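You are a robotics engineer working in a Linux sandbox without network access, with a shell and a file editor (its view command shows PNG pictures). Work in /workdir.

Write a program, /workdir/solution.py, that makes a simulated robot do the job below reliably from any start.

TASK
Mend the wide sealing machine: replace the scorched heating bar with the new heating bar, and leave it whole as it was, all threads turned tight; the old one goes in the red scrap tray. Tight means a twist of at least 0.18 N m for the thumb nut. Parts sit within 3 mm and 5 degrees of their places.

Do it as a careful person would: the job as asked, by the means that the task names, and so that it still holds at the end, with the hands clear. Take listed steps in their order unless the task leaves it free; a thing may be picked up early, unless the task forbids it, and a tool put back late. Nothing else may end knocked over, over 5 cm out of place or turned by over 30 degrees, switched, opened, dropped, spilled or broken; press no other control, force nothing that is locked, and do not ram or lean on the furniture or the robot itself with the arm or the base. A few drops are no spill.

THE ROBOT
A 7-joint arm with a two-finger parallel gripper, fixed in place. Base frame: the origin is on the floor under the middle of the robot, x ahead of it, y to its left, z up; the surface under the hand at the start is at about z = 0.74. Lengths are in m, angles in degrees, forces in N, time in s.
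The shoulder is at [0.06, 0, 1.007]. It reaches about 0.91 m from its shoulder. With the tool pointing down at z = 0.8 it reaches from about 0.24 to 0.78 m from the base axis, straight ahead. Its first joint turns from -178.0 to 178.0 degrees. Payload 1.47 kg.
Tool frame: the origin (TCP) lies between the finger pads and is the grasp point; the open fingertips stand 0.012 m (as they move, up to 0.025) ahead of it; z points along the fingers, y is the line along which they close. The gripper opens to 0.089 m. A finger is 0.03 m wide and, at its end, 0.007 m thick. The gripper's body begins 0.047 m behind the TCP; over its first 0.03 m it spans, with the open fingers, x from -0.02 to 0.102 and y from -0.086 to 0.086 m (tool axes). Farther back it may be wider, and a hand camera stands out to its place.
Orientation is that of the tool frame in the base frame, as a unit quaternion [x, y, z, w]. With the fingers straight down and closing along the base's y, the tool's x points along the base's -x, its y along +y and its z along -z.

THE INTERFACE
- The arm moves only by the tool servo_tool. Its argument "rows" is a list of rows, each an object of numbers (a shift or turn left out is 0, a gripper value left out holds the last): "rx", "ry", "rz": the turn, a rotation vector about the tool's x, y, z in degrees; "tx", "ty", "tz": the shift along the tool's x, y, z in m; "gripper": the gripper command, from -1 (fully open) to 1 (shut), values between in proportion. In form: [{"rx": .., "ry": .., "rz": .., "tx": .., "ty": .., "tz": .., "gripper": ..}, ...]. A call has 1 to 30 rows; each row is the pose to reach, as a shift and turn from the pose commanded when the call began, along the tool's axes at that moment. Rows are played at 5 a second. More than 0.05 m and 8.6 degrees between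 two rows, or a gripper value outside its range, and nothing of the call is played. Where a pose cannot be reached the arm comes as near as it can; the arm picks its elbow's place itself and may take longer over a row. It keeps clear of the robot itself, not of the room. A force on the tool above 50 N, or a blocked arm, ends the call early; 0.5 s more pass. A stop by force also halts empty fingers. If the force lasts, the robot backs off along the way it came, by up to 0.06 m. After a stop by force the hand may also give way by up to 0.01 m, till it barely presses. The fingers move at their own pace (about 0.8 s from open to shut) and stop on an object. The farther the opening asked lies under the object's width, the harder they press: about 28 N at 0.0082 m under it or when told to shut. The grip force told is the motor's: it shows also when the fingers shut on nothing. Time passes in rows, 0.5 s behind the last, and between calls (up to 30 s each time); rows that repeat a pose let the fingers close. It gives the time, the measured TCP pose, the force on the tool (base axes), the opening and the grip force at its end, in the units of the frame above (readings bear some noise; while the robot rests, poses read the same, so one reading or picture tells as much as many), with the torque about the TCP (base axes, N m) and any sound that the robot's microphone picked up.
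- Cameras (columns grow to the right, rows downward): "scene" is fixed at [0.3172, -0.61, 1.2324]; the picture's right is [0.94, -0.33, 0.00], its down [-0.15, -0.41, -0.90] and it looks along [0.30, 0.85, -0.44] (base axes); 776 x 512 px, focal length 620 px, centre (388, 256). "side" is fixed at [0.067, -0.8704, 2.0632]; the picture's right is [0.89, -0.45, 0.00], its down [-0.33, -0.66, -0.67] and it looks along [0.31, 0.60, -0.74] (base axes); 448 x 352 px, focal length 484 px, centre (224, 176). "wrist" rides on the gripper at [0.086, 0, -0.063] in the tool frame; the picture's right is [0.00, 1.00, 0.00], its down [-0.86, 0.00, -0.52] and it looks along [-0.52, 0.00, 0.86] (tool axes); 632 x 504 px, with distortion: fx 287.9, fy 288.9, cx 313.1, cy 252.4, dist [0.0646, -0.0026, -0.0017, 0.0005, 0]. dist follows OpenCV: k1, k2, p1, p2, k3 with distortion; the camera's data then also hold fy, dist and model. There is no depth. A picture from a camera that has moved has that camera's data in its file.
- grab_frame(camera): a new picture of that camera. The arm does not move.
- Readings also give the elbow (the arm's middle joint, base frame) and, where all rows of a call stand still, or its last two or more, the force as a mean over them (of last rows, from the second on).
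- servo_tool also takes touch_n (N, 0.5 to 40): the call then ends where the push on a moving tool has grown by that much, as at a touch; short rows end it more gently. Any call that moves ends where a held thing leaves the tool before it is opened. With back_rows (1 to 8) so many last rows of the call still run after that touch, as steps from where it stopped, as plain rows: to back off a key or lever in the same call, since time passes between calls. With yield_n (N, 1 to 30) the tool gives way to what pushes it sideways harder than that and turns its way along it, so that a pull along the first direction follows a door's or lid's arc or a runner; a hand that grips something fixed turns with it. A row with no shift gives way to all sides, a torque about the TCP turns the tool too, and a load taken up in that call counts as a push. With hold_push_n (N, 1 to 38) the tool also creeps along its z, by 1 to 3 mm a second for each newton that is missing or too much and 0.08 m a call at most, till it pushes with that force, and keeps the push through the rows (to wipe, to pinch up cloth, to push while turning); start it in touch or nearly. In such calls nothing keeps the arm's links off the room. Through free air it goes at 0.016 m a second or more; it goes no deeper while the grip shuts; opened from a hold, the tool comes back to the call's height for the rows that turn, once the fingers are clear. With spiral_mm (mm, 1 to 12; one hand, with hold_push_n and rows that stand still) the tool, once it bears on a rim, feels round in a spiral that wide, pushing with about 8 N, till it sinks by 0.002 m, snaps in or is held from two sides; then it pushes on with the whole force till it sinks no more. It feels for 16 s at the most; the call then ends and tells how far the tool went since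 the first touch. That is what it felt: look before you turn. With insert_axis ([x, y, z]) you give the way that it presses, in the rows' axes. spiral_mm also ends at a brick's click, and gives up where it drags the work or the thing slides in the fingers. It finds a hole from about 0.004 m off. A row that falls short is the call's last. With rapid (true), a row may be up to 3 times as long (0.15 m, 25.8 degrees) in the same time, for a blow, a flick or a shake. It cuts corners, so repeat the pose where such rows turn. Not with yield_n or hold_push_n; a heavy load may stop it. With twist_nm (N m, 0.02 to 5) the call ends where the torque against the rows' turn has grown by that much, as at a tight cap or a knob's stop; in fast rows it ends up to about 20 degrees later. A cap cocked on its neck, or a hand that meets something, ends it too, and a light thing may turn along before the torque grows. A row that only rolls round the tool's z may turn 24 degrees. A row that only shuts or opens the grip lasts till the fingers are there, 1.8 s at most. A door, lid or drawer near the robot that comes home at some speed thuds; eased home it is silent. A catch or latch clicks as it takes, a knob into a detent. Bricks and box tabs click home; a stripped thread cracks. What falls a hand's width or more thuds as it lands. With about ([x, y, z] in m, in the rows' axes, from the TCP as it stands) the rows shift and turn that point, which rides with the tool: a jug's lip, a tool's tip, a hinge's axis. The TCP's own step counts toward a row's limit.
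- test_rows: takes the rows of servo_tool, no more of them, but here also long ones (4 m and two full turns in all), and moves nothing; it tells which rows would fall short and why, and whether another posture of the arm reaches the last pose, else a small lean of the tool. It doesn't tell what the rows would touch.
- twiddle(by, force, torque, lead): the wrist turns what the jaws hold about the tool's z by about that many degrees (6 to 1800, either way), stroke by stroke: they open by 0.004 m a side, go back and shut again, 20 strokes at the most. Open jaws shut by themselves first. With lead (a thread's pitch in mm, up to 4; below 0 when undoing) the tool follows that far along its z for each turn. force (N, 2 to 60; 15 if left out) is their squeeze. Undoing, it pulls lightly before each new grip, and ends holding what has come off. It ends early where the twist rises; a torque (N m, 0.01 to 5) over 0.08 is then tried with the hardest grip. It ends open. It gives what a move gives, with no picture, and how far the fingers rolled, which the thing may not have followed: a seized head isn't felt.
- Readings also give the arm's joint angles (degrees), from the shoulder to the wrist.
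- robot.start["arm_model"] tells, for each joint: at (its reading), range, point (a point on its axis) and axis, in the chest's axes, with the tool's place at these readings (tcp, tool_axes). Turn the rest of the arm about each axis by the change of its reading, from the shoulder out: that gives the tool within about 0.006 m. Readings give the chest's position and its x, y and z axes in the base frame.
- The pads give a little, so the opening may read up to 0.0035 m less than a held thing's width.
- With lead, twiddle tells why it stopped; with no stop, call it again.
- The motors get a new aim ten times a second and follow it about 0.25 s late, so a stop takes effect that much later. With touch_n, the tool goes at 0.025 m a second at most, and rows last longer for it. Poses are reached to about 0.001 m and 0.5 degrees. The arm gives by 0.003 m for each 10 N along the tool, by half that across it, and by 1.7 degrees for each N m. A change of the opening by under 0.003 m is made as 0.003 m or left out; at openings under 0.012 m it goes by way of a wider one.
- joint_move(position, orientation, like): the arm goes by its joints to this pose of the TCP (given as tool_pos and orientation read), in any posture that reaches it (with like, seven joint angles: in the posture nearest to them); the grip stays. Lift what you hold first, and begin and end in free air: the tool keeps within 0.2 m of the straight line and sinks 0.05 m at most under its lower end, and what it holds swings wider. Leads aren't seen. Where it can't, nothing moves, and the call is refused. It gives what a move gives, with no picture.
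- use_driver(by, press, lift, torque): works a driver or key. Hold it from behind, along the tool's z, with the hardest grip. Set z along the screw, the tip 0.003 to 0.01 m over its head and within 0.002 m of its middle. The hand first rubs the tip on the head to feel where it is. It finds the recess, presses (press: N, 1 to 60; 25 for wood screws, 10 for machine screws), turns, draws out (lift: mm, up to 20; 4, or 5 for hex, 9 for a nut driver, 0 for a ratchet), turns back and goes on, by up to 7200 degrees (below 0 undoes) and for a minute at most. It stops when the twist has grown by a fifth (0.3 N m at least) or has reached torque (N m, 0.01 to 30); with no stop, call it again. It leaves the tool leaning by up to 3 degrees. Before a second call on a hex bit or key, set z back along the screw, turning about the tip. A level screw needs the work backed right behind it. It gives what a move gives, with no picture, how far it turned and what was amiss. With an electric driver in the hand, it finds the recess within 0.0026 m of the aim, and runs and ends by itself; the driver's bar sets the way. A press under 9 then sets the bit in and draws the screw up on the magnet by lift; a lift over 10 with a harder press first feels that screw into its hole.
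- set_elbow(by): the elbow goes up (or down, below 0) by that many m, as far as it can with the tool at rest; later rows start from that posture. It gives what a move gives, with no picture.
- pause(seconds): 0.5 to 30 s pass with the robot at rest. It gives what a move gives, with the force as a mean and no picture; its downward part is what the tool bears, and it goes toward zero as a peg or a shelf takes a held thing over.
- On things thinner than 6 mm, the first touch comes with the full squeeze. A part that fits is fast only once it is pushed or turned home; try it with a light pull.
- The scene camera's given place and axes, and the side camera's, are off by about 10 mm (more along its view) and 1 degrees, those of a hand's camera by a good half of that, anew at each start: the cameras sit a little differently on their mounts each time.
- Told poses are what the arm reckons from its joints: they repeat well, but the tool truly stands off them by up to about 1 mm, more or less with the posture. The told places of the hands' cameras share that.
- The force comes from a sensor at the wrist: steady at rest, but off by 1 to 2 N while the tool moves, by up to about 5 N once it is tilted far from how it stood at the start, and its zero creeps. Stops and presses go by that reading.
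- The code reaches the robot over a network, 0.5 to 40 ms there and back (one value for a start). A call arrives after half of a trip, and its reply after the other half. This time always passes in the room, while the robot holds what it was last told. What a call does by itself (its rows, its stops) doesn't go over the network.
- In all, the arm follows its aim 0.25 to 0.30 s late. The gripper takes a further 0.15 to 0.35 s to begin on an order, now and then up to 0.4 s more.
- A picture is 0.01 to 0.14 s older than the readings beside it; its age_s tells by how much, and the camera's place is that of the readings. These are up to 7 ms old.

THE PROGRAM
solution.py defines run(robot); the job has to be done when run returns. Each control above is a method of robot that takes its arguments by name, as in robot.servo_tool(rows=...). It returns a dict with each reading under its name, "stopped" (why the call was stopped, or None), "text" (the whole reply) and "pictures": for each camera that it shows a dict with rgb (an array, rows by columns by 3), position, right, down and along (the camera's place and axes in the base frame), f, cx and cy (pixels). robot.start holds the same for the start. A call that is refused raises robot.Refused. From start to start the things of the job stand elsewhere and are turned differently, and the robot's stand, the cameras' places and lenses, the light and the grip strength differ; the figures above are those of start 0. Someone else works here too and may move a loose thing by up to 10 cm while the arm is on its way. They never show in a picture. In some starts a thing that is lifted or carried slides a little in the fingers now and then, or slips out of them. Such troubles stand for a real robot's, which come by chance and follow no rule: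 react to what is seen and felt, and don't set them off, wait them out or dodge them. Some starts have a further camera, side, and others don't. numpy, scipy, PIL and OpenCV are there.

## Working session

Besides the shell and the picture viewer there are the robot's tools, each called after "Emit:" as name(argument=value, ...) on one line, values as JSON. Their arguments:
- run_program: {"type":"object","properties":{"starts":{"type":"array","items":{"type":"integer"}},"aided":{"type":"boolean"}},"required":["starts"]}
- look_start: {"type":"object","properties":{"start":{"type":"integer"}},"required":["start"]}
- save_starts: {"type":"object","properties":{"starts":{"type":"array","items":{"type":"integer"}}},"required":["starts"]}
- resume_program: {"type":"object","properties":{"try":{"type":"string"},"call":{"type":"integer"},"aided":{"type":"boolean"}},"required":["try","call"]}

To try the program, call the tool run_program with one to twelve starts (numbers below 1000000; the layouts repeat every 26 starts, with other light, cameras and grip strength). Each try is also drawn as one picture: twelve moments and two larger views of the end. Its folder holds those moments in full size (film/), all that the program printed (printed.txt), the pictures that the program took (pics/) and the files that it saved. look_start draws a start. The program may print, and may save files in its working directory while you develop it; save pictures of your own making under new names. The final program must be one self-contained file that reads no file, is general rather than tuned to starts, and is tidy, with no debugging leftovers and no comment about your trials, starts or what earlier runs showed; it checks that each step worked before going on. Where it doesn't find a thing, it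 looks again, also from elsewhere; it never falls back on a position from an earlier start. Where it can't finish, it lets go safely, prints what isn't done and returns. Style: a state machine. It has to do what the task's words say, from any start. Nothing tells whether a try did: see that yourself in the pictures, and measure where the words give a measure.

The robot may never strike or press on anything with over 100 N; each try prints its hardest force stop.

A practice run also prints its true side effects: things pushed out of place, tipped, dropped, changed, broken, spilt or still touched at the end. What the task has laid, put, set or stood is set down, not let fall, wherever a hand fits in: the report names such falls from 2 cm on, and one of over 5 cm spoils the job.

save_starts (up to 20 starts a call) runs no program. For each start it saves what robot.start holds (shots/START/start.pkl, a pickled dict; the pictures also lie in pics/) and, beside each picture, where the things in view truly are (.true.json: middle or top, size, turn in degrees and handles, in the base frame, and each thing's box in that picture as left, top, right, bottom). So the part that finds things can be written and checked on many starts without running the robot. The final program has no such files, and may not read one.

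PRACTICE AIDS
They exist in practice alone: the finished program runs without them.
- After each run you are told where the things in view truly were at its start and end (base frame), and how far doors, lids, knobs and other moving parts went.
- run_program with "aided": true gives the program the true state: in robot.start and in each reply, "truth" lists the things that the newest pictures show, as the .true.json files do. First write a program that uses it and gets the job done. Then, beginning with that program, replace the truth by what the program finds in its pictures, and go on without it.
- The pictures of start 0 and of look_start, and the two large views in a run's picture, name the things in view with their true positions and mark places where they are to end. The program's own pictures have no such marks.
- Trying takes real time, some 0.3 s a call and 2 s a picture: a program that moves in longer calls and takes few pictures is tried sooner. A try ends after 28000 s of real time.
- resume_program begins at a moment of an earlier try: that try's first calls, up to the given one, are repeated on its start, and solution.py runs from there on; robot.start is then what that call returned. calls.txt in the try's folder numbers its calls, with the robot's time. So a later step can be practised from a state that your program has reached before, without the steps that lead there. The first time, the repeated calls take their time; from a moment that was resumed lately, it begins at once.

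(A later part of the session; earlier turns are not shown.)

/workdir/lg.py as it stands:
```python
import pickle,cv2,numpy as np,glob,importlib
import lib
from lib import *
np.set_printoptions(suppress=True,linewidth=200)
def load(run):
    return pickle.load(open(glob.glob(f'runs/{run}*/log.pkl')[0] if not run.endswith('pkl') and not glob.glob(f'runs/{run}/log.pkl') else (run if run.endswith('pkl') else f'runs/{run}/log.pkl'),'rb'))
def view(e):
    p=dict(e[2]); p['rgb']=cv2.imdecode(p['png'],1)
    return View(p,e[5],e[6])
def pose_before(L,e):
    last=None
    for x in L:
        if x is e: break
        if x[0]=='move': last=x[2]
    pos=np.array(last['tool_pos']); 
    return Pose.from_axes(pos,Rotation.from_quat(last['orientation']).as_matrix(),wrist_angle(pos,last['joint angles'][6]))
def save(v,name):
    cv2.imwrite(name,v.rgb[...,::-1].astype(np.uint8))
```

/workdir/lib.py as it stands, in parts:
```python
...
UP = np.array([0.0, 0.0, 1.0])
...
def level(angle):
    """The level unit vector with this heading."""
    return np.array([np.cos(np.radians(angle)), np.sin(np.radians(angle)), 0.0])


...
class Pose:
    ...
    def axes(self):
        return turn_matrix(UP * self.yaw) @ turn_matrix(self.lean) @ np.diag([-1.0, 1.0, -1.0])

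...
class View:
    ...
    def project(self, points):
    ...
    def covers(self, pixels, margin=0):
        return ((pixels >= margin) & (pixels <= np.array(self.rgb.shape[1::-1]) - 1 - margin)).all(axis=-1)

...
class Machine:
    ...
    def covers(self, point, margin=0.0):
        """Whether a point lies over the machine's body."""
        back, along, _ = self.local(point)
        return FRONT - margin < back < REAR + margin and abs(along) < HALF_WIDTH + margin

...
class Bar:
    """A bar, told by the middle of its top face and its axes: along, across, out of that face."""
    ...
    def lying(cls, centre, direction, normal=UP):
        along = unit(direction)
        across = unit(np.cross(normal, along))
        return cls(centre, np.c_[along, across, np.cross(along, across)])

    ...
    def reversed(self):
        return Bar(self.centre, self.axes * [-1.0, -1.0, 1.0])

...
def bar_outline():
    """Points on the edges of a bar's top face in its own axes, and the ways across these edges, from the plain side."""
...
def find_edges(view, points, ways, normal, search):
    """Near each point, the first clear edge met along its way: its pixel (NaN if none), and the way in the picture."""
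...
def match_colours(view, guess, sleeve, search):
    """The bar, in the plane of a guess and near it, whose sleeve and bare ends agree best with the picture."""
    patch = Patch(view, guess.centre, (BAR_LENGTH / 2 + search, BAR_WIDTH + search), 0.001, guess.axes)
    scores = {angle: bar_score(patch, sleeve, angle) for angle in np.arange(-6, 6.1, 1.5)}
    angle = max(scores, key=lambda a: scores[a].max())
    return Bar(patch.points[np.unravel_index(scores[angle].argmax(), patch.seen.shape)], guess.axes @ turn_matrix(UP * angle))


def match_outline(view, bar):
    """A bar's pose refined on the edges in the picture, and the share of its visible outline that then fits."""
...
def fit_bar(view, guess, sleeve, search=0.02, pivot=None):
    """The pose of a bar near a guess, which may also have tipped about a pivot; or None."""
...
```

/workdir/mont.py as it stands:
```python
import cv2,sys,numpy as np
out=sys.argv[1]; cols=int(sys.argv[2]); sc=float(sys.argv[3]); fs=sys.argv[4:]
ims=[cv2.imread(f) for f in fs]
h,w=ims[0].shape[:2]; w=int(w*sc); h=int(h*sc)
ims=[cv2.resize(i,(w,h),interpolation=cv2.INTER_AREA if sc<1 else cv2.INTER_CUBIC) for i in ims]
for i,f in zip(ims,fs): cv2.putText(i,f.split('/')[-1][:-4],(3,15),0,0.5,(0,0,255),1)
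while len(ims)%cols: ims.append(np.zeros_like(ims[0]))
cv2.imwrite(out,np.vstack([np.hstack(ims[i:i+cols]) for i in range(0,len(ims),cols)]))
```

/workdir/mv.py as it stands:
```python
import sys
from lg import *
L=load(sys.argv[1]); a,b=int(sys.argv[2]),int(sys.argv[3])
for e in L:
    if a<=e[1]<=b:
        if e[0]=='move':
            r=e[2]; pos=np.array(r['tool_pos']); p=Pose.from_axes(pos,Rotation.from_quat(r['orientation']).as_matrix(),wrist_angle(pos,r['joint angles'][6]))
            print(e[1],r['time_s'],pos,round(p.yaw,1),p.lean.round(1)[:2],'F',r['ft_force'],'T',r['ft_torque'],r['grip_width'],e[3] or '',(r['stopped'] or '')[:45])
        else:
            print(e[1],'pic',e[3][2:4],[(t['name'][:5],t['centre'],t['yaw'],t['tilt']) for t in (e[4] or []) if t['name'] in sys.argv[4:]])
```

Emit:
run_program(starts=[0,4,5,6], aided=true)

```text
start 0: the program ran to its end; ended at 657 s after 371 calls; force stops 0; side effects: none; picture: runs/014_start0/film.png
truly, at the start (base frame, m): new heating bar middle [0.53, -0.106, 0.746], turned -8.0 degrees; thumb nut middle [0.53, 0.198, 0.817], turned -90.0 degrees; thumb nut middle [0.53, -0.038, 0.817], turned -90.0 degrees; scorched heating bar middle [0.53, 0.08, 0.801], turned -90.0 degrees; scrap tray top [0.59, 0.35, 0.744], turned -90.0 degrees; press bar middle [0.649, 0.08, 0.908], turned to 100.0 degrees (shut 0.0, open 100.0); red scrap tray middle [0.59, 0.35, 0.754], turned -90.0 degrees
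truly, at the end (base frame, m): new heating bar middle [0.454, -0.134, 0.746], turned -8.0 degrees; thumb nut middle [0.42, 0.15, 0.75], turned -121.0 degrees; thumb nut middle [0.421, 0.01, 0.75], turned -21.0 degrees; scorched heating bar middle [0.59, 0.352, 0.75], turned 1.0 degrees; scrap tray top [0.59, 0.35, 0.744], turned -90.0 degrees; bar rest middle [0.58, -0.195, 0.746], turned 0.0 degrees; press bar middle [0.649, 0.08, 0.908], turned to 100.0 degrees (shut 0.0, open 100.0); soy cracker pack middle [0.479, -0.353, 0.767], turned -16.0 degrees; shrimp cracker pack middle [0.56, -0.353, 0.767], turned 95.0 degrees; soy cracker pack middle [0.641, -0.353, 0.767], turned -154.0 degrees; soy cracker pack middle [0.479, -0.434, 0.767], turned -53.0 degrees; seaweed cracker pack middle [0.56, -0.434, 0.767], turned 58.0 degrees; seaweed cracker pack middle [0.641, -0.434, 0.767], turned 169.0 degrees; leaflet middle [0.861, 0.031, 0.873], turned -86.0 degrees; soy cracker pack middle [0.56, -0.515, 0.767], turned 21.0 degrees
truly, parts that move: press bar turns from 0 (shut) to 100 (open) degrees: 100 at the start, 100 to 100 on the way, 100 at the end
take_bar: the heating bar isn't where it was
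take_bar: the heating bar isn't where it was
take_bar: the heating bar isn't where it was
take_bar: the heating bar isn't where it was
take_bar: the heating bar isn't where it was
take_bar: the heating bar isn't where it was
take_bar: the heating bar isn't where it was
take_bar: the heating bar isn't where it was
take_bar: the heating bar isn't where it was
take_bar: the heating bar isn't where it was
seat_new_bar: the heating bar doesn't show in the fingers
seat_new_bar: the heating bar doesn't show in the fingers
seat_new_bar: the heating bar doesn't show in the fingers
   !! 337 601.8 [0.4844, -0.1367, 0.7973] 0.0 stopped in row 9: the held thing left the tool; the commanded pose is  
take_bar: the held thing has left the fingers
seat_new_bar: the heating bar doesn't show in the fingers
   !! 369 654.5 [0.483, -0.1367, 0.7994] 0.0 stopped in row 9: the held thing left the tool; the commanded pose is  
take_bar: the held thing has left the fingers
Not done: the new bar on the studs; both thumb nuts tight; the last inspection
real 798 calls 371 sim 657.4

start 4: the program ran to its end; ended at 530 s after 297 calls; force stops 0; side effects: none; picture: runs/014_start4/film.png
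truly, at the start (base frame, m): new heating bar middle [0.675, -0.254, 0.753], turned -21.0 degrees; thumb nut middle [0.63, 0.098, 0.817], turned -90.0 degrees; thumb nut middle [0.63, -0.138, 0.817], turned -90.0 degrees; scorched heating bar middle [0.63, -0.02, 0.801], turned -90.0 degrees; scrap tray top [0.69, 0.25, 0.744], turned -90.0 degrees; soy cracker pack middle [0.579, -0.453, 0.767], turned -16.0 degrees; soy cracker pack middle [0.579, -0.534, 0.767], turned -53.0 degrees; shrimp cracker pack middle [0.66, -0.453, 0.767], turned 95.0 degrees; bar rest middle [0.68, -0.295, 0.746], turned 0.0 degrees; seaweed cracker pack middle [0.66, -0.534, 0.767], turned 58.0 degrees; seaweed cracker pack middle [0.579, -0.615, 0.767], turned -90.0 degrees; soy cracker pack middle [0.741, -0.453, 0.767], turned -154.0 degrees
truly, at the end (base frame, m): new heating bar middle [0.675, -0.254, 0.753], turned -21.0 degrees; thumb nut middle [0.52, 0.051, 0.75], turned -121.0 degrees; thumb nut middle [0.522, -0.091, 0.75], turned -86.0 degrees; scorched heating bar middle [0.63, -0.02, 0.801], turned -90.0 degrees; scrap tray top [0.69, 0.25, 0.744], turned -90.0 degrees; press bar middle [0.749, -0.02, 0.908], turned to 100.0 degrees (shut 0.0, open 100.0); bar rest middle [0.68, -0.295, 0.746], turned 0.0 degrees; leaflet middle [0.975, 0.011, 0.873], turned -91.0 degrees; red scrap tray middle [0.69, 0.25, 0.754], turned -90.0 degrees; shrimp cracker pack middle [0.66, -0.453, 0.767], turned 95.0 degrees; soy cracker pack middle [0.579, -0.453, 0.767], turned -16.0 degrees
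truly, parts that move: press bar turns from 0 (shut) to 100 (open) degrees: 100 at the start, 100 to 100 on the way, 100 at the end
take_bar: the heating bar isn't where it was
take_bar: the heating bar isn't where it was
take_bar: the heating bar isn't where it was
take_bar: the heating bar isn't where it was
take_bar: the heating bar isn't where it was
take_bar: the heating bar isn't where it was
take_bar: the heating bar isn't where it was
take_bar: the heating bar isn't where it was
take_bar: the heating bar isn't where it was
take_bar: the heating bar isn't where it was
take_bar: the heating bar isn't where it was
take_bar: the heating bar isn't where it was
take_bar: the heating bar isn't where it was
take_bar: the heating bar isn't where it was
take_bar: the heating bar isn't where it was
take_bar: the heating bar isn't where it was
Not done: the old bar in the scrap tray; the new bar on the studs; both thumb nuts tight; the last inspection
real 629 calls 297 sim 530.0

start 5: the program ran to its end; ended at 516 s after 302 calls; force stops 0; side effects: none; picture: runs/014_start5/film.png
truly, at the start (base frame, m): new heating bar middle [0.671, -0.014, 0.746], turned -6.0 degrees; thumb nut middle [0.63, 0.298, 0.817], turned -90.0 degrees; thumb nut middle [0.63, 0.062, 0.817], turned -90.0 degrees; scorched heating bar middle [0.63, 0.18, 0.801], turned -90.0 degrees; scrap tray top [0.69, 0.45, 0.744], turned -90.0 degrees
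truly, at the end (base frame, m): new heating bar middle [0.671, -0.014, 0.746], turned -6.0 degrees; thumb nut middle [0.52, 0.249, 0.75], turned -118.0 degrees; thumb nut middle [0.52, 0.11, 0.75], turned -98.0 degrees; scorched heating bar middle [0.63, 0.18, 0.801], turned -90.0 degrees; scrap tray top [0.69, 0.45, 0.744], turned -90.0 degrees; press bar middle [0.749, 0.18, 0.908], turned to 100.0 degrees (shut 0.0, open 100.0); red scrap tray middle [0.69, 0.45, 0.754], turned -90.0 degrees; leaflet middle [0.968, 0.273, 0.873], turned -89.0 degrees; bar rest middle [0.68, -0.095, 0.746], turned 0.0 degrees
truly, parts that move: press bar turns from 0 (shut) to 100 (open) degrees: 100 at the start, 100 to 100 on the way, 100 at the end
take_bar: the heating bar isn't where it was
take_bar: the heating bar isn't where it was
take_bar: the heating bar isn't where it was
take_bar: the heating bar isn't where it was
take_bar: the heating bar isn't where it was
take_bar: the heating bar isn't where it was
take_bar: the heating bar isn't where it was
take_bar: the heating bar isn't where it was
take_bar: the heating bar isn't where it was
take_bar: the heating bar isn't where it was
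take_bar: the heating bar isn't where it was
take_bar: the heating bar isn't where it was
take_bar: the heating bar isn't where it was
take_bar: the heating bar isn't where it was
take_bar: the heating bar isn't where it was
take_bar: the heating bar isn't where it was
Not done: the old bar in the scrap tray; the new bar on the studs; both thumb nuts tight; the last inspection
real 626 calls 302 sim 516.0

start 6: the program ran to its end; ended at 574 s after 321 calls; force stops 0; side effects: none; picture: runs/014_start6/film.png
truly, at the start (base frame, m): new heating bar middle [0.61, -0.149, 0.75], turned -133.0 degrees; thumb nut middle [0.53, 0.198, 0.817], turned -90.0 degrees; thumb nut middle [0.53, -0.038, 0.817], turned -90.0 degrees; scorched heating bar middle [0.53, 0.08, 0.801], turned -90.0 degrees; scrap tray top [0.59, 0.35, 0.744], turned -90.0 degrees; press bar middle [0.649, 0.08, 0.908], turned to 100.0 degrees (shut 0.0, open 100.0); bar rest middle [0.579, -0.194, 0.746], turned 0.0 degrees; soy cracker pack middle [0.479, -0.353, 0.767], turned -16.0 degrees
truly, at the end (base frame, m): new heating bar middle [0.61, -0.149, 0.75], turned -133.0 degrees; thumb nut middle [0.421, 0.151, 0.75], turned -118.0 degrees; thumb nut middle [0.419, 0.01, 0.75], turned -23.0 degrees; scorched heating bar middle [0.53, 0.08, 0.801], turned -90.0 degrees; scrap tray top [0.59, 0.35, 0.744], turned -90.0 degrees; press bar middle [0.649, 0.08, 0.908], turned to 100.0 degrees (shut 0.0, open 100.0); red scrap tray middle [0.59, 0.35, 0.754], turned -90.0 degrees; leaflet middle [0.863, 0.019, 0.873], turned -90.0 degrees; bar rest middle [0.579, -0.194, 0.746], turned 0.0 degrees
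truly, parts that move: press bar turns from 0 (shut) to 100 (open) degrees: 100 at the start, 100 to 100 on the way, 100 at the end
take_bar: something is in the fingers' way
take_bar: the heating bar isn't where it was
take_bar: the heating bar isn't where it was
take_bar: the heating bar isn't where it was
take_bar: the heating bar isn't where it was
take_bar: the heating bar isn't where it was
take_bar: the heating bar isn't where it was
take_bar: the heating bar isn't where it was
take_bar: the heating bar isn't where it was
take_bar: the heating bar isn't where it was
take_bar: the heating bar isn't where it was
take_bar: the heating bar isn't where it was
take_bar: the heating bar isn't where it was
take_bar: the heating bar isn't where it was
take_bar: the heating bar isn't where it was
take_bar: the heating bar isn't where it was
Not done: the old bar in the scrap tray; the new bar on the studs; both thumb nuts tight; the last inspection
real 688 calls 321 sim 573.5
```

```bash
cd /workdir && cat runs/014_start0/states.txt runs/014_start6/states.txt; cat > sh.py <<'EOF'
import sys,os
from lg import *
ims=[]
for spec in sys.argv[3:]:
    run,ns=spec.split(':'); L=load(run); ns=[int(n) for n in ns.split(',')]
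    for e in L:
        if e[0]=='pic' and e[1] in ns:
            f=f'v/k{run.split("start")[1]}_{e[1]}.png'; save(view(e),f); ims.append(f)
os.system(f'python3 mont.py v/m.png {sys.argv[1]} {sys.argv[2]} '+' '.join(ims))
EOF
sed -i "s/        else:/        elif e[0]=='state': print('==',e[2])\n        else:/" mv.py; python3 mv.py 014_start6 130 175 'scorched heating bar'
```

```text
find_machine@0 calibrate@3 survey@32 undo_nut@39 park_nut@80 find_nut@92 undo_nut@95 park_nut@135 find_nut@147 take_bar@150 recover@159 take_bar@161 recover@168 take_bar@170 recover@177 take_bar@179 recover@186 take_bar@188 recover@195 take_bar@197 recover@204 take_bar@206 recover@213 take_bar@215 recover@222 take_bar@224 recover@231 take_bar@233 scrap_old_bar@246 take_bar@260 recover@267 take_bar@269 seat_new_bar@283 recover@284 take_bar@289 seat_new_bar@301 recover@302 take_bar@307 seat_new_bar@319 recover@320 take_bar@325 recover@337 take_bar@339 seat_new_bar@351 recover@352 take_bar@357 recover@369
find_machine@0 calibrate@3 survey@32 undo_nut@39 park_nut@81 find_nut@93 undo_nut@96 park_nut@136 find_nut@148 take_bar@151 recover@162 take_bar@164 recover@173 take_bar@175 recover@182 take_bar@184 recover@193 take_bar@195 recover@202 take_bar@204 recover@213 take_bar@215 recover@222 take_bar@224 recover@233 take_bar@235 recover@244 take_bar@246 recover@255 take_bar@257 recover@266 take_bar@268 recover@277 take_bar@279 recover@288 take_bar@290 recover@299 take_bar@301 recover@308 take_bar@310 recover@319
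130 289.9 [0.53   0.1984 0.8419] 350.0 [ 0.1 -0.2] F [0.0, 1.5, -0.1] T [-0.04, 0.04, -0.03] 0.0265  
131 290.9 [0.5301 0.1984 0.8419] 350.1 [ 0.  -0.2] F [2.3, 2.5, -5.9] T [-0.04, 0.05, -0.01] 0.0265  
132 296.0 [0.5298 0.1985 0.8423] 350.2 [ 0.  -0.2] F [-1.4, 2.7, 0.3] T [-0.02, 0.11, -0.03] 0.0269  
133 297.0 [0.5298 0.1985 0.8423] 350.2 [ 0.  -0.2] F [1.4, 3.7, -5.6] T [-0.01, 0.0, 0.02] 0.0269  
134 302.5 [0.5302 0.1983 0.8424] 349.9 [-0.1 -0.2] F [0.2, 0.1, 0.6] T [0.01, 0.09, -0.01] 0.0269  
135 303.4 [0.53   0.1982 0.8458] 349.8 [-0.1 -0.2] F [0.6, 0.0, -0.2] T [-0.01, 0.09, 0.0] 0.0269  
136 304.4 [0.5301 0.1982 0.8487] 349.8 [-0.1 -0.2] F [0.3, 0.0, -0.3] T [-0.01, 0.05, -0.01] 0.0269  
== park_nut
137 305.8 [0.53   0.1983 0.8605] 349.8 [-0.1 -0.2] F [0.5, 0.2, -0.1] T [-0.04, 0.08, -0.01] 0.0269 {'touch_n': 8} 
138 306.7 [0.5299 0.1983 0.8603] 349.8 [-0.1 -0.2] F [0.6, 0.1, -0.2] T [-0.02, 0.1, -0.01] 0.0269  
139 308.1 [0.4595 0.1983 0.86  ] 349.8 [-0.1 -0.1] F [0.7, 0.1, 0.1] T [-0.01, 0.1, 0.0] 0.0269  
140 310.8 [0.4205 0.1501 0.8605] 270.2 [-0.3  0. ] F [0.7, 0.3, -0.3] T [-0.06, 0.11, 0.0] 0.0269  
141 pic ['park_nut', 'g'] [('scorc', [0.53, 0.08, 0.801], -90.0, 0)]
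142 311.8 [0.4205 0.1502 0.8605] 270.2 [-0.3  0. ] F [0.6, 0.3, -0.2] T [-0.05, 0.1, 0.0] 0.0269  
143 312.8 [0.4205 0.1501 0.8605] 270.2 [-0.3  0. ] F [0.5, 0.4, -0.3] T [-0.07, 0.09, 0.0] 0.0269  
144 314.3 [0.4196 0.1507 0.7827] 270.2 [0.2 0.3] F [0.3, 0.4, -0.3] T [-0.07, 0.04, -0.01] 0.0269  
145 316.1 [0.421  0.1508 0.7696] 269.8 [0.2 0.1] F [0.5, 0.1, 0.5] T [-0.02, 0.07, -0.01] 0.0269 {'touch_n': 3.5} stopped in row 6: the force on the tool chang
146 317.0 [0.4209 0.1507 0.7696] 269.8 [0.2 0. ] F [0.3, 0.0, 0.3] T [-0.01, 0.07, 0.0] 0.0269 {'touch_n': 3.5} stopped in row 2: the force on the tool chang
147 318.6 [0.4209 0.1507 0.7696] 269.8 [0.2 0. ] F [0.5, 0.0, 0.1] T [-0.01, 0.08, 0.0] 0.0367  
148 319.7 [0.4202 0.1507 0.8089] 269.8 [0.2 0. ] F [0.5, 0.2, -0.1] T [-0.04, 0.08, -0.01] 0.0367  
== find_nut
149 320.9 [0.42   0.1508 0.8701] 269.8 [0.2 0.1] F [0.4, 0.0, 0.0] T [-0.01, 0.05, -0.01] 0.0367  
150 322.0 [0.4204 0.0808 0.8692] 269.9 [-0.1 -0.1] F [0.4, 0.2, -0.1] T [-0.04, 0.07, 0.01] 0.0598  
151 pic ['examine', 'find_nut'] [('scorc', [0.53, 0.08, 0.801], -90.0, 0)]
== take_bar
152 325.4 [0.4206 0.0813 1.0194] 269.9 [-0.1 -0.1] F [0.5, 0.2, -0.2] T [-0.04, 0.08, -0.01] 0.0598  
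153 328.1 [0.5903 0.3819 1.0198] 269.9 [-0.1 -0.1] F [0.4, 0.2, 0.0] T [-0.04, 0.06, 0.0] 0.0887  
154 pic ['look_over', 'search'] [('scorc', [0.53, 0.08, 0.801], -90.0, 0)]
155 330.5 [0.5299 0.1101 1.0192] 270.2 [-0.1  0.1] F [0.3, 0.3, -0.2] T [-0.05, 0.04, 0.0] 0.0887  
156 pic ['look_over', 'search'] [('scorc', [0.53, 0.08, 0.801], -90.0, 0)]
157 333.0 [0.531  0.1301 0.8899] 270.8 [-0.1 13.8] F [0.1, 0.2, -0.3] T [-0.03, 0.02, 0.02] 0.0326  
158 pic ['take_bar', 'g'] [('scorc', [0.53, 0.08, 0.801], -90.0, 0)]
159 336.8 [0.5295 0.1283 0.8364] 269.3 [-0.3 13.1] F [0.4, 0.4, -0.4] T [-0.06, 0.06, 0.03] 0.0326 {'touch_n': 6} 
160 pic ['take_bar', 'g'] [('scorc', [0.53, 0.08, 0.801], -90.0, 0)]
161 339.1 [0.5305 0.1291 0.8191] 270.7 [-0.3 10.2] F [-0.8, -0.6, 0.4] T [-0.04, 0.06, 0.01] 0.0326 {'touch_n': 6} stopped in row 6: the force on the tool chang
162 340.2 [0.5304 0.1294 0.819 ] 270.7 [-0.   9.8] F [-0.4, 0.3, -0.2] T [-0.03, 0.07, 0.0] 0.0333 {'touch_n': 6} stopped in row 3: the force on the tool chang
== recover
163 341.5 [0.5302 0.1295 0.8692] 270.7 [0.1 9.8] F [0.4, 0.2, -0.6] T [-0.03, 0.07, 0.02] 0.0326  
164 342.9 [0.53   0.1297 0.9795] 270.9 [-0.  -0.2] F [0.2, 0.2, -0.1] T [-0.02, 0.04, -0.01] 0.0326  
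== take_bar
165 344.0 [0.5302 0.1293 1.0192] 270.8 [-0.  -0.2] F [0.3, 0.4, 0.0] T [-0.06, 0.05, -0.01] 0.0326  
166 346.3 [0.5903 0.3812 1.0203] 270.2 [0.1 0.1] F [0.2, 0.2, -0.3] T [-0.03, 0.02, 0.0] 0.0887  
167 pic ['look_over', 'search'] [('scorc', [0.53, 0.08, 0.801], -90.0, 0)]
168 348.8 [0.5317 0.1143 1.019 ] 270.2 [0.2 0.2] F [0.2, -0.1, -0.2] T [0.01, 0.03, 0.0] 0.0887  
169 pic ['look_over', 'search'] [('scorc', [0.53, 0.08, 0.801], -90.0, 0)]
170 351.2 [0.5295 0.1149 0.892 ] 270.2 [0.3 9.5] F [0.3, 0.2, -0.3] T [-0.02, 0.05, 0.02] 0.0333  
171 pic ['take_bar', 'g'] [('scorc', [0.53, 0.08, 0.801], -90.0, 0)]
172 355.0 [0.5295 0.1135 0.8411] 269.7 [0.3 5.8] F [0.1, 0.1, -0.4] T [-0.01, 0.02, 0.0] 0.0333 {'touch_n': 6} 
173 pic ['take_bar', 'g'] [('scorc', [0.53, 0.08, 0.801], -90.0, 0)]
== recover
174 357.1 [0.5292 0.1141 0.8915] 269.7 [0.3 5.8] F [0.1, 0.1, -0.5] T [-0.02, 0.02, 0.01] 0.0333  
175 358.4 [0.5291 0.1147 0.9801] 269.7 [0.1 0.2] F [0.2, 0.4, -0.2] T [-0.05, 0.03, -0.01] 0.0333  
== take_bar
```

```bash
cd /workdir && python3 sh.py 3 1 014_start6:156,158,160 014_start0:258,284,302; python3 mv.py 014_start0 246 305 'new heating bar' | cut -c1-190
```

```text
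246 454.6 [0.5306 0.1202 0.8581] 270.2 [-0.9  0.2] F [0.1, 0.3, -1.6] T [0.05, 0.01, -0.01] 0.0241 {'touch_n': 10} 
== scrap_old_bar
247 pic ['held_bar', 'carry_bar'] [('new h', [0.53, -0.106, 0.746], -8.0, 0)]
248 455.7 [0.5303 0.1203 0.8595] 270.2 [0.  0.2] F [0.3, 0.5, -1.5] T [0.02, 0.03, 0.0] 0.0241  
249 457.4 [0.4199 0.1195 0.8593] 270.2 [0.  0.2] F [0.4, 0.4, -1.2] T [0.03, 0.05, -0.01] 0.0241  
250 460.6 [0.4185 0.3491 0.8585] 361.0 [-0.2  0. ] F [0.1, 0.3, -1.3] T [-0.04, 0.08, -0.01] 0.0241  
251 462.2 [0.4984 0.3499 0.859 ] 360.9 [-0.2  0. ] F [0.2, 0.6, -1.2] T [-0.08, 0.09, 0.01] 0.0241  
252 pic ['scrap_old_bar', 'g'] [('new h', [0.53, -0.106, 0.746], -8.0, 0)]
253 463.7 [0.5471 0.3503 0.8606] 361.0 [-0.  -3.7] F [-0.3, 0.2, -1.3] T [-0.04, 0.02, -0.01] 0.0241  
254 465.0 [0.546  0.3515 0.8109] 361.0 [-0.  -3.7] F [0.0, 0.5, -1.3] T [-0.06, 0.09, -0.01] 0.0241  
255 468.1 [0.5476 0.3516 0.773 ] 361.0 [-0.  -3.8] F [0.1, -0.1, 1.9] T [-0.16, 0.21, 0.02] 0.0241 {'touch_n': 5} stopped in row 12: the force on the tool chan
256 469.5 [0.5476 0.3516 0.773 ] 361.0 [-0.  -3.8] F [0.1, 0.6, 0.4] T [-0.07, 0.0, -0.02] 0.0337  
257 470.9 [0.5477 0.3517 0.8229] 361.0 [-0.  -3.9] F [-0.2, 0.3, 0.4] T [-0.03, -0.03, -0.01] 0.0337  
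258 472.6 [0.5469 0.3513 1.0203] 361.0 [-0.  -3.9] F [0.1, 0.5, 0.5] T [-0.07, 0.0, -0.02] 0.0337  
259 475.8 [0.5892 0.3813 1.0193] 270.0 [0. 0.] F [-0.2, 0.5, 0.5] T [-0.06, -0.04, -0.01] 0.0887  
260 pic ['look_over', 'search'] [('new h', [0.53, -0.106, 0.746], -8.0, 0)]
== take_bar
261 479.7 [ 0.5294 -0.0762  1.0192] 270.0 [0. 0.] F [-0.5, 0.4, 0.1] T [-0.05, -0.08, 0.0] 0.0887  
262 pic ['look_over', 'search'] [('new h', [0.53, -0.106, 0.746], -8.0, 0)]
263 484.2 [ 0.5945 -0.1136  0.9794] 172.0 [-0.1 22.5] F [0.0, 0.6, 0.5] T [-0.06, 0.02, -0.04] 0.0326  
264 485.8 [ 0.594  -0.1149  0.8442] 172.1 [-0.  22.3] F [-0.1, 0.7, 0.5] T [-0.09, 0.0, -0.04] 0.0326  
265 pic ['take_bar', 'g'] [('new h', [0.53, -0.106, 0.746], -8.0, 0)]
266 489.2 [ 0.5942 -0.1159  0.7953] 172.2 [-0.1 21.8] F [0.2, 0.8, 0.8] T [-0.09, 0.08, -0.05] 0.0326 {'touch_n': 6} 
267 pic ['take_bar', 'g'] [('new h', [0.446, -0.131, 0.746], -8.0, 0)]
== recover
268 492.2 [ 0.5945 -0.1154  0.8451] 172.1 [-0.2 21.5] F [-0.3, 0.6, 0.8] T [-0.05, -0.02, -0.04] 0.0326  
269 493.8 [ 0.5942 -0.1159  0.98  ] 171.9 [0. 0.] F [-0.5, 0.6, 0.3] T [-0.07, -0.09, 0.0] 0.0326  
== take_bar
270 494.8 [ 0.5945 -0.1156  1.0202] 171.9 [0. 0.] F [-0.1, 0.5, 0.2] T [-0.06, -0.02, 0.0] 0.0326  
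271 497.7 [ 0.5307 -0.1361  1.0195] 90.1 [-0.1 -0.1] F [0.0, -0.2, 0.6] T [0.04, 0.01, -0.01] 0.0887  
272 pic ['look_over', 'search'] [('new h', [0.446, -0.131, 0.746], -8.0, 0)]
273 499.5 [ 0.4459 -0.1609  1.0202] 89.8 [-0.1 -0.1] F [-0.1, 0.1, 0.3] T [0.0, -0.02, -0.01] 0.0887  
274 pic ['look_over', 'locate_bar'] [('new h', [0.446, -0.131, 0.746], -8.0, 0)]
275 502.9 [ 0.4817 -0.1354  0.9796] 172.4 [-0.1 -0.5] F [0.1, 0.5, 0.7] T [-0.07, 0.02, -0.01] 0.0323  
276 504.5 [ 0.4806 -0.1346  0.8418] 172.3 [-0.1 -0.2] F [0.1, 0.6, 0.5] T [-0.08, 0.01, -0.01] 0.0323  
277 pic ['take_bar', 'g'] [('new h', [0.446, -0.131, 0.746], -8.0, 0)]
278 507.9 [ 0.4811 -0.1357  0.7918] 172.2 [ 0.  -0.2] F [0.1, 0.8, 0.6] T [-0.09, 0.0, 0.0] 0.0323 {'touch_n': 6} 
279 pic ['take_bar', 'g'] [('new h', [0.446, -0.131, 0.746], -8.0, 0)]
280 510.2 [ 0.4807 -0.1362  0.7669] 172.2 [ 0.  -0.2] F [-0.1, 0.5, 0.3] T [-0.06, -0.02, -0.01] 0.0323 {'touch_n': 6} 
281 511.6 [ 0.4807 -0.1362  0.767 ] 172.2 [ 0.1 -0.2] F [-0.4, 0.7, 2.6] T [-0.08, 0.2, -0.02] 0.0241  
282 pic ['held_bar', 'take_bar'] [('new h', [0.446, -0.131, 0.746], -8.0, 0)]
283 514.5 [ 0.4807 -0.1359  0.803 ] 172.2 [ 0.  -0.1] F [0.2, 0.3, -0.8] T [-0.04, -0.03, -0.01] 0.0241 {'touch_n': 10} 
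== seat_new_bar
284 pic ['held_bar', 'carry_bar'] [('new h', [0.446, -0.131, 0.782], -8.0, 0)]
== recover
285 518.7 [ 0.4811 -0.136   0.7669] 172.2 [ 0.  -0.1] F [-0.3, 0.6, -1.0] T [-0.09, -0.09, -0.01] 0.0241 {'touch_n': 5} stopped in row 11: the force on the tool chan
286 519.7 [ 0.4814 -0.1361  0.7669] 172.2 [0. 0.] F [-0.6, 0.9, -0.1] T [-0.14, -0.2, -0.02] 0.0241 {'touch_n': 5} stopped in row 2: the force on the tool chang
287 521.1 [ 0.4814 -0.1361  0.7668] 172.2 [0. 0.] F [-0.1, 0.6, 0.4] T [-0.08, -0.03, -0.01] 0.0364  
288 522.5 [ 0.4807 -0.1358  0.8167] 172.2 [0.1 0.1] F [0.3, 0.2, 0.2] T [-0.02, 0.03, -0.01] 0.0364  
289 524.2 [ 0.4811 -0.1356  0.9801] 172.2 [0.1 0.1] F [0.3, 0.4, 0.3] T [-0.05, 0.05, -0.01] 0.0364  
== take_bar
290 525.2 [ 0.4806 -0.1356  1.0199] 172.2 [0.1 0.1] F [0.2, 0.6, 0.3] T [-0.08, 0.03, -0.01] 0.0364  
291 528.1 [ 0.4468 -0.1609  1.0196] 90.0 [-0.2  0.1] F [-0.1, 0.2, 0.6] T [-0.02, -0.01, -0.01] 0.0887  
292 pic ['look_over', 'search'] [('new h', [0.446, -0.131, 0.746], -8.0, 0)]
293 531.9 [ 0.4813 -0.1355  0.9794] 172.1 [ 0.  -0.1] F [-0.3, 0.8, 0.2] T [-0.11, -0.06, 0.0] 0.0333  
294 533.4 [ 0.4809 -0.1358  0.8411] 172.0 [ 0.  -0.2] F [-0.1, 0.2, 0.2] T [-0.01, -0.03, 0.0] 0.0333  
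295 pic ['take_bar', 'g'] [('new h', [0.446, -0.131, 0.746], -8.0, 0)]
296 536.9 [ 0.481  -0.1359  0.7926] 172.0 [ 0.  -0.1] F [0.3, 0.4, 0.5] T [-0.05, 0.03, 0.0] 0.0333 {'touch_n': 6} 
297 pic ['take_bar', 'g'] [('new h', [0.446, -0.131, 0.746], -8.0, 0)]
298 539.2 [ 0.481  -0.1359  0.7669] 172.0 [ 0.  -0.1] F [0.4, 0.4, 0.8] T [-0.06, 0.04, 0.0] 0.0333 {'touch_n': 6} 
299 540.5 [ 0.4812 -0.1359  0.767 ] 172.2 [0. 0.] F [0.3, 0.7, 0.9] T [-0.1, -0.18, 0.0] 0.0241  
300 pic ['held_bar', 'take_bar'] [('new h', [0.447, -0.131, 0.746], -8.0, 0)]
301 543.5 [ 0.4808 -0.1356  0.8029] 172.2 [0. 0.] F [0.1, 0.0, -1.3] T [-0.01, -0.05, -0.01] 0.0241 {'touch_n': 10} 
== seat_new_bar
302 pic ['held_bar', 'carry_bar'] [('new h', [0.446, -0.131, 0.782], -8.0, 0)]
== recover
303 547.9 [ 0.4827 -0.1361  0.7669] 172.2 [-0.   0.2] F [0.5, 0.3, 0.7] T [-0.05, -0.12, 0.01] 0.0241 {'touch_n': 5} stopped in row 12: the force on the tool chan
304 548.9 [ 0.4825 -0.136   0.7669] 172.2 [-0.   0.3] F [0.1, 1.0, 0.2] T [-0.15, -0.17, 0.0] 0.0241 {'touch_n': 5} stopped in row 3: the force on the tool chang
305 550.3 [ 0.4826 -0.136   0.7668] 172.2 [-0.   0.3] F [0.0, 0.8, 0.4] T [-0.1, 0.0, 0.0] 0.0364  
```

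View /workdir/v/m.png

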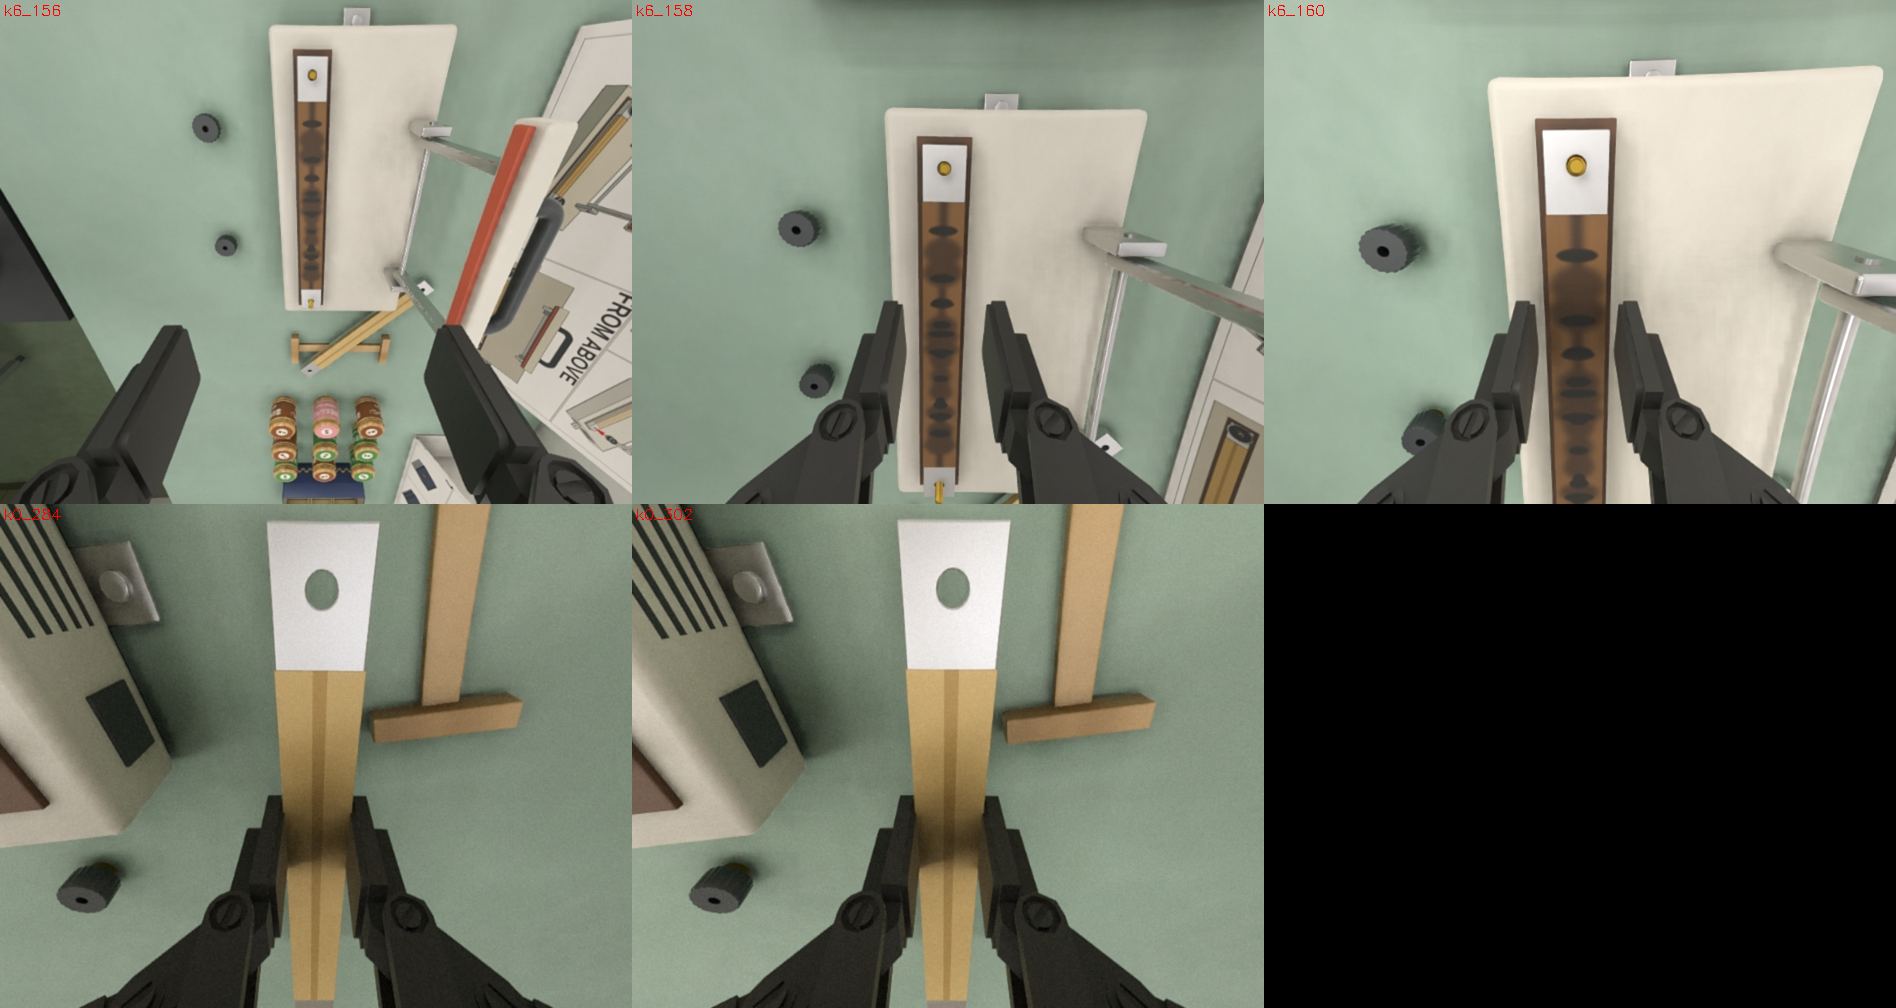

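```bash
cd /workdir && cat > t6.py <<'EOF'
from lg import *
import lib,sys
_mo=lib.match_outline; Q=[]
def mo(v,b):
    r=_mo(v,b); Q.append(round(float(r[1]),2)); return r
lib.match_outline=mo
L=load('014_start0')
st={e[1]:e for e in L if e[0]=='state'}
for e in L:
    if e[0]=='pic' and e[1]>=245 and any(n in e[3] for n in ('take_bar','held_bar','scrap_old_bar')) and 'look_over' not in e[3]:
        v=view(e); p=pose_before(L,e)
        name='new heating bar' if e[1]>260 else 'scorched heating bar'
        t=[t for t in e[4] if t['name']==name][0]
        g=Bar.lying(np.array(t['centre'])+UP*0.006,level(t['yaw']))
        if g.axes[:,0]@p.axes[:,0]<0: g=g.reversed()
        Q.clear(); b=fit_bar(v,g,'gold' if e[1]>260 else 'scorched',0.03,p.position)
        print(e[1],e[3][2:4],p.position.round(4),b and ((b.centre-g.centre)*1000).round(1),b and (b.axes[2,0]*57.3).round(1),Q)
print(L[-1][:2], [e[5] for e in L if e[0]=='pic'][-1])
EOF
python3 t6.py; python3 mv.py 014_start0 325 338 'new heating bar' | cut -c1-190
```

```text
245 ['held_bar', 'take_bar'] [0.5305 0.1203 0.8223] [-0.   0.6  5.3] -3.1 [0.52, 0.57, 0.47, 0.51, 0.54, 0.57, 0.2, 0.35, 0.52, 0.57, 0.2, 0.16, 0.56, 0.56, 0.19, 0.17, 0.53, 0.55]
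247 ['held_bar', 'carry_bar'] [0.5306 0.1202 0.8581] [ 0.5  1.2 -1.4] 0.3 [0.75, 0.75]
252 ['scrap_old_bar', 'g'] [0.4984 0.3499 0.859 ] [ 0.5  1.3 -0.1] 3.6 [0.77]
265 ['take_bar', 'g'] [ 0.594  -0.1149  0.8442] [ 0.3  0.3 -0.2] -0.4 [1.0]
267 ['take_bar', 'g'] [ 0.5942 -0.1159  0.7953] None None [0.0, 0.2, 0.0, 0.07, 0.0, 0.2, 0.0, 0.23, 0.1, 0.22, 0.17, 0.07, 0.1, 0.12, 0.2, 0.07, 0.1, 0.05]
277 ['take_bar', 'g'] [ 0.4806 -0.1346  0.8418] [-0.1  0.7 -0.6] 0.0 [0.9]
279 ['take_bar', 'g'] [ 0.4811 -0.1357  0.7918] [-0.1  0.6 -0.5] -0.0 [0.85]
282 ['held_bar', 'take_bar'] [ 0.4807 -0.1362  0.767 ] [-0.   0.4 -0.3] -0.1 [0.67, 0.67]
284 ['held_bar', 'carry_bar'] [ 0.4807 -0.1359  0.803 ] None None [0.44, 0.42, 0.42, 0.42, 0.42, 0.44, 0.22, 0.19, 0.42, 0.44, 0.12, 0.03, 0.42, 0.44, 0.02, 0.07, 0.2, 0.17]
295 ['take_bar', 'g'] [ 0.4809 -0.1358  0.8411] [ 0.5  0.4 -0.4] -0.0 [0.8]
297 ['take_bar', 'g'] [ 0.481  -0.1359  0.7926] [ 0.5  0.5 -0.8] -0.0 [0.95]
300 ['held_bar', 'take_bar'] [ 0.4812 -0.1359  0.767 ] [-0.3  0.5 -0.7] -0.0 [0.72, 0.75]
302 ['held_bar', 'carry_bar'] [ 0.4808 -0.1356  0.8029] None None [0.5, 0.44, 0.43, 0.44, 0.47, 0.5, 0.15, 0.21, 0.47, 0.47, 0.08, 0.03, 0.5, 0.47, 0.03, 0.03, 0.13, 0.23]
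313 ['take_bar', 'g'] [ 0.483  -0.1352  0.8411] [ 0.1  0.4 -0.6] -0.1 [0.8]
315 ['take_bar', 'g'] [ 0.4835 -0.1358  0.7911] [ 0.1  0.3 -0.9] -0.0 [0.9]
318 ['held_bar', 'take_bar'] [ 0.4836 -0.1361  0.7661] [ 0.   0.5 -0.2] -0.1 [0.69, 0.72]
320 ['held_bar', 'carry_bar'] [ 0.4828 -0.1358  0.8026] None None [0.42, 0.42, 0.42, 0.42, 0.42, 0.42, 0.2, 0.07, 0.42, 0.42, 0.02, 0.08, 0.42, 0.42, 0.02, 0.13, 0.17, 0.42]
331 ['take_bar', 'g'] [ 0.4845 -0.1363  0.8419] [ 0.1  0.5 -0.6] -0.1 [0.78]
333 ['take_bar', 'g'] [ 0.4844 -0.1366  0.7921] [ 0.   0.6 -0.6] -0.0 [0.83]
336 ['held_bar', 'take_bar'] [ 0.4836 -0.1369  0.7667] [-0.4  0.4 -0.6] -0.0 [0.69, 0.69]
345 ['take_bar', 'g'] [ 0.4824 -0.1351  0.8412] [-0.   1.1 -0.3] 0.1 [0.92]
347 ['take_bar', 'g'] [ 0.4812 -0.1355  0.792 ] [-0.2  1.2 -0.8] -0.1 [0.8]
350 ['held_bar', 'take_bar'] [ 0.4815 -0.1361  0.7666] [-0.2  0.9 -0.6] -0.1 [0.6, 0.6, 0.57, 0.57, 0.57, 0.57, 0.17, 0.19, 0.6, 0.57, 0.03, 0.07, 0.57, 0.57, 0.02, 0.07, 0.2, 0.23]
352 ['held_bar', 'carry_bar'] [ 0.4814 -0.1356  0.8026] None None [0.43, 0.43, 0.43, 0.15, 0.43, 0.43, 0.18, 0.22, 0.43, 0.43, 0.03, 0.05, 0.42, 0.43, 0.05, 0.08, 0.2, 0.43]
363 ['take_bar', 'g'] [ 0.4825 -0.1356  0.8408] [ 0.1  0.6 -0.4] -0.0 [0.8]
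365 ['take_bar', 'g'] [ 0.4826 -0.1365  0.7918] [ 0.3  0.6 -0.6] -0.0 [0.78]
368 ['held_bar', 'take_bar'] [ 0.4827 -0.1368  0.767 ] [-0.2  0.2 -0.6] -0.1 [0.7, 0.7]
('move', 371) [-0.00169086  0.0005557   0.0001075  -0.21145646  0.12760775 -0.4162325 ]
325 582.9 [ 0.4846 -0.1372  0.9796] 172.3 [ 0.  -0.2] F [0.2, 0.4, 0.5] T [-0.06, 0.03, 0.0] 0.0364  
== take_bar
326 584.1 [ 0.4853 -0.1373  1.0199] 172.3 [ 0.  -0.2] F [0.0, 0.7, 0.8] T [-0.1, -0.02, 0.01] 0.0364  
327 587.1 [ 0.4496 -0.1622  1.0197] 89.9 [ 0.  -0.2] F [0.1, 0.7, 0.4] T [-0.1, 0.01, -0.02] 0.0887  
328 pic ['look_over', 'search'] [('new h', [0.449, -0.132, 0.746], -8.0, 0)]
329 590.8 [ 0.484  -0.1368  0.9796] 172.7 [ 0.  -0.5] F [-0.1, 0.7, 0.2] T [-0.11, -0.04, 0.01] 0.0333  
330 592.4 [ 0.4845 -0.1363  0.8419] 172.5 [ 0.  -0.3] F [0.0, 0.5, 0.8] T [-0.09, -0.01, 0.0] 0.0333  
331 pic ['take_bar', 'g'] [('new h', [0.449, -0.132, 0.746], -8.0, 0)]
332 595.9 [ 0.4844 -0.1366  0.7921] 172.5 [ 0.  -0.3] F [-0.4, 0.6, 1.0] T [-0.09, -0.07, 0.0] 0.0333 {'touch_n': 6} 
333 pic ['take_bar', 'g'] [('new h', [0.449, -0.132, 0.746], -8.0, 0)]
334 598.1 [ 0.4835 -0.1369  0.767 ] 172.5 [ 0.  -0.3] F [0.0, 0.8, 0.5] T [-0.12, -0.03, 0.0] 0.0333 {'touch_n': 6} 
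335 599.5 [ 0.4836 -0.1369  0.7667] 172.5 [0.1 0.2] F [0.2, 0.7, 0.3] T [-0.05, 0.06, -0.02] 0.0241  
336 pic ['held_bar', 'take_bar'] [('new h', [0.45, -0.132, 0.746], -8.0, 0)]
337 601.8 [ 0.4844 -0.1367  0.7973] 172.7 [0. 0.] F [-0.1, 0.5, 0.1] T [-0.06, -0.04, -0.01] 0.0 {'touch_n': 10} stopped in row 9: the held thing left the too
== recover
338 603.1 [ 0.4845 -0.1367  0.8477] 172.7 [0. 0.] F [-0.4, 1.0, 0.4] T [-0.14, -0.06, -0.01] 0.0  
```

```bash
cd /workdir && cat > t7.py <<'EOF'
from lg import *
import lib,sys,os
ims=[]
for spec in sys.argv[1:]:
    run,n,sl=spec.split(':'); L=load(run)
    e=[e for e in L if e[0]=='pic' and e[1]==int(n)][0]
    v=view(e); p=pose_before(L,e)
    t=[t for t in e[4] if t['name']==('new heating bar' if sl=='gold' else 'scorched heating bar')][0]
    g=Bar.lying(np.array(t['centre'])+UP*0.006,level(t['yaw']))
    b,share=match_outline(v,match_colours(v,g,sl,0.02))
    marks,ways=bar_outline(); P=b.centre+marks@b.axes.T
    found,cw=find_edges(v,P,ways@b.axes.T,b.axes[:,2],0.001); px=v.project(P)
    miss=((found-px)*cw).sum(1)
    im=cv2.resize(v.rgb[...,::-1].astype(np.uint8),None,fx=2,fy=2,interpolation=cv2.INTER_CUBIC)
    for q,m,w in zip(px,miss,ways):
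        if v.covers(q):
            c=(0,255,0) if abs(m)<0.8 else (0,0,255) if m==m else (255,0,0)
            cv2.circle(im,tuple((2*q+0.5).astype(int)),2,c,-1)
            if abs(m)>=0.8: cv2.putText(im,f'{m:.1f}',tuple((2*q).astype(int)+[5,0]),0,0.35,c,1)
    print(spec,share,((b.centre-g.centre)*1000).round(1),(b.axes[2,0]*57.3).round(1))
    f=f'v/r{n}.png'; cv2.imwrite(f,im[:,400:900]); ims.append(f)
os.system('python3 mont.py v/m.png 4 1 '+' '.join(ims))
EOF
python3 t7.py 014_start0:284:gold 014_start0:352:gold 014_start0:252:scorched 014_start0:247:scorched
```

```text
014_start0:284:gold 0.4444444444444444 [-0.3  0.7 -0.6] -0.1
014_start0:352:gold 0.43333333333333335 [ 0.4  0.4 -0.8] -0.5
014_start0:252:scorched 0.7666666666666667 [ 0.5  1.3 -0.1] -3.6
014_start0:247:scorched 0.75 [ 0.5  1.2 -1.4] -0.3
```

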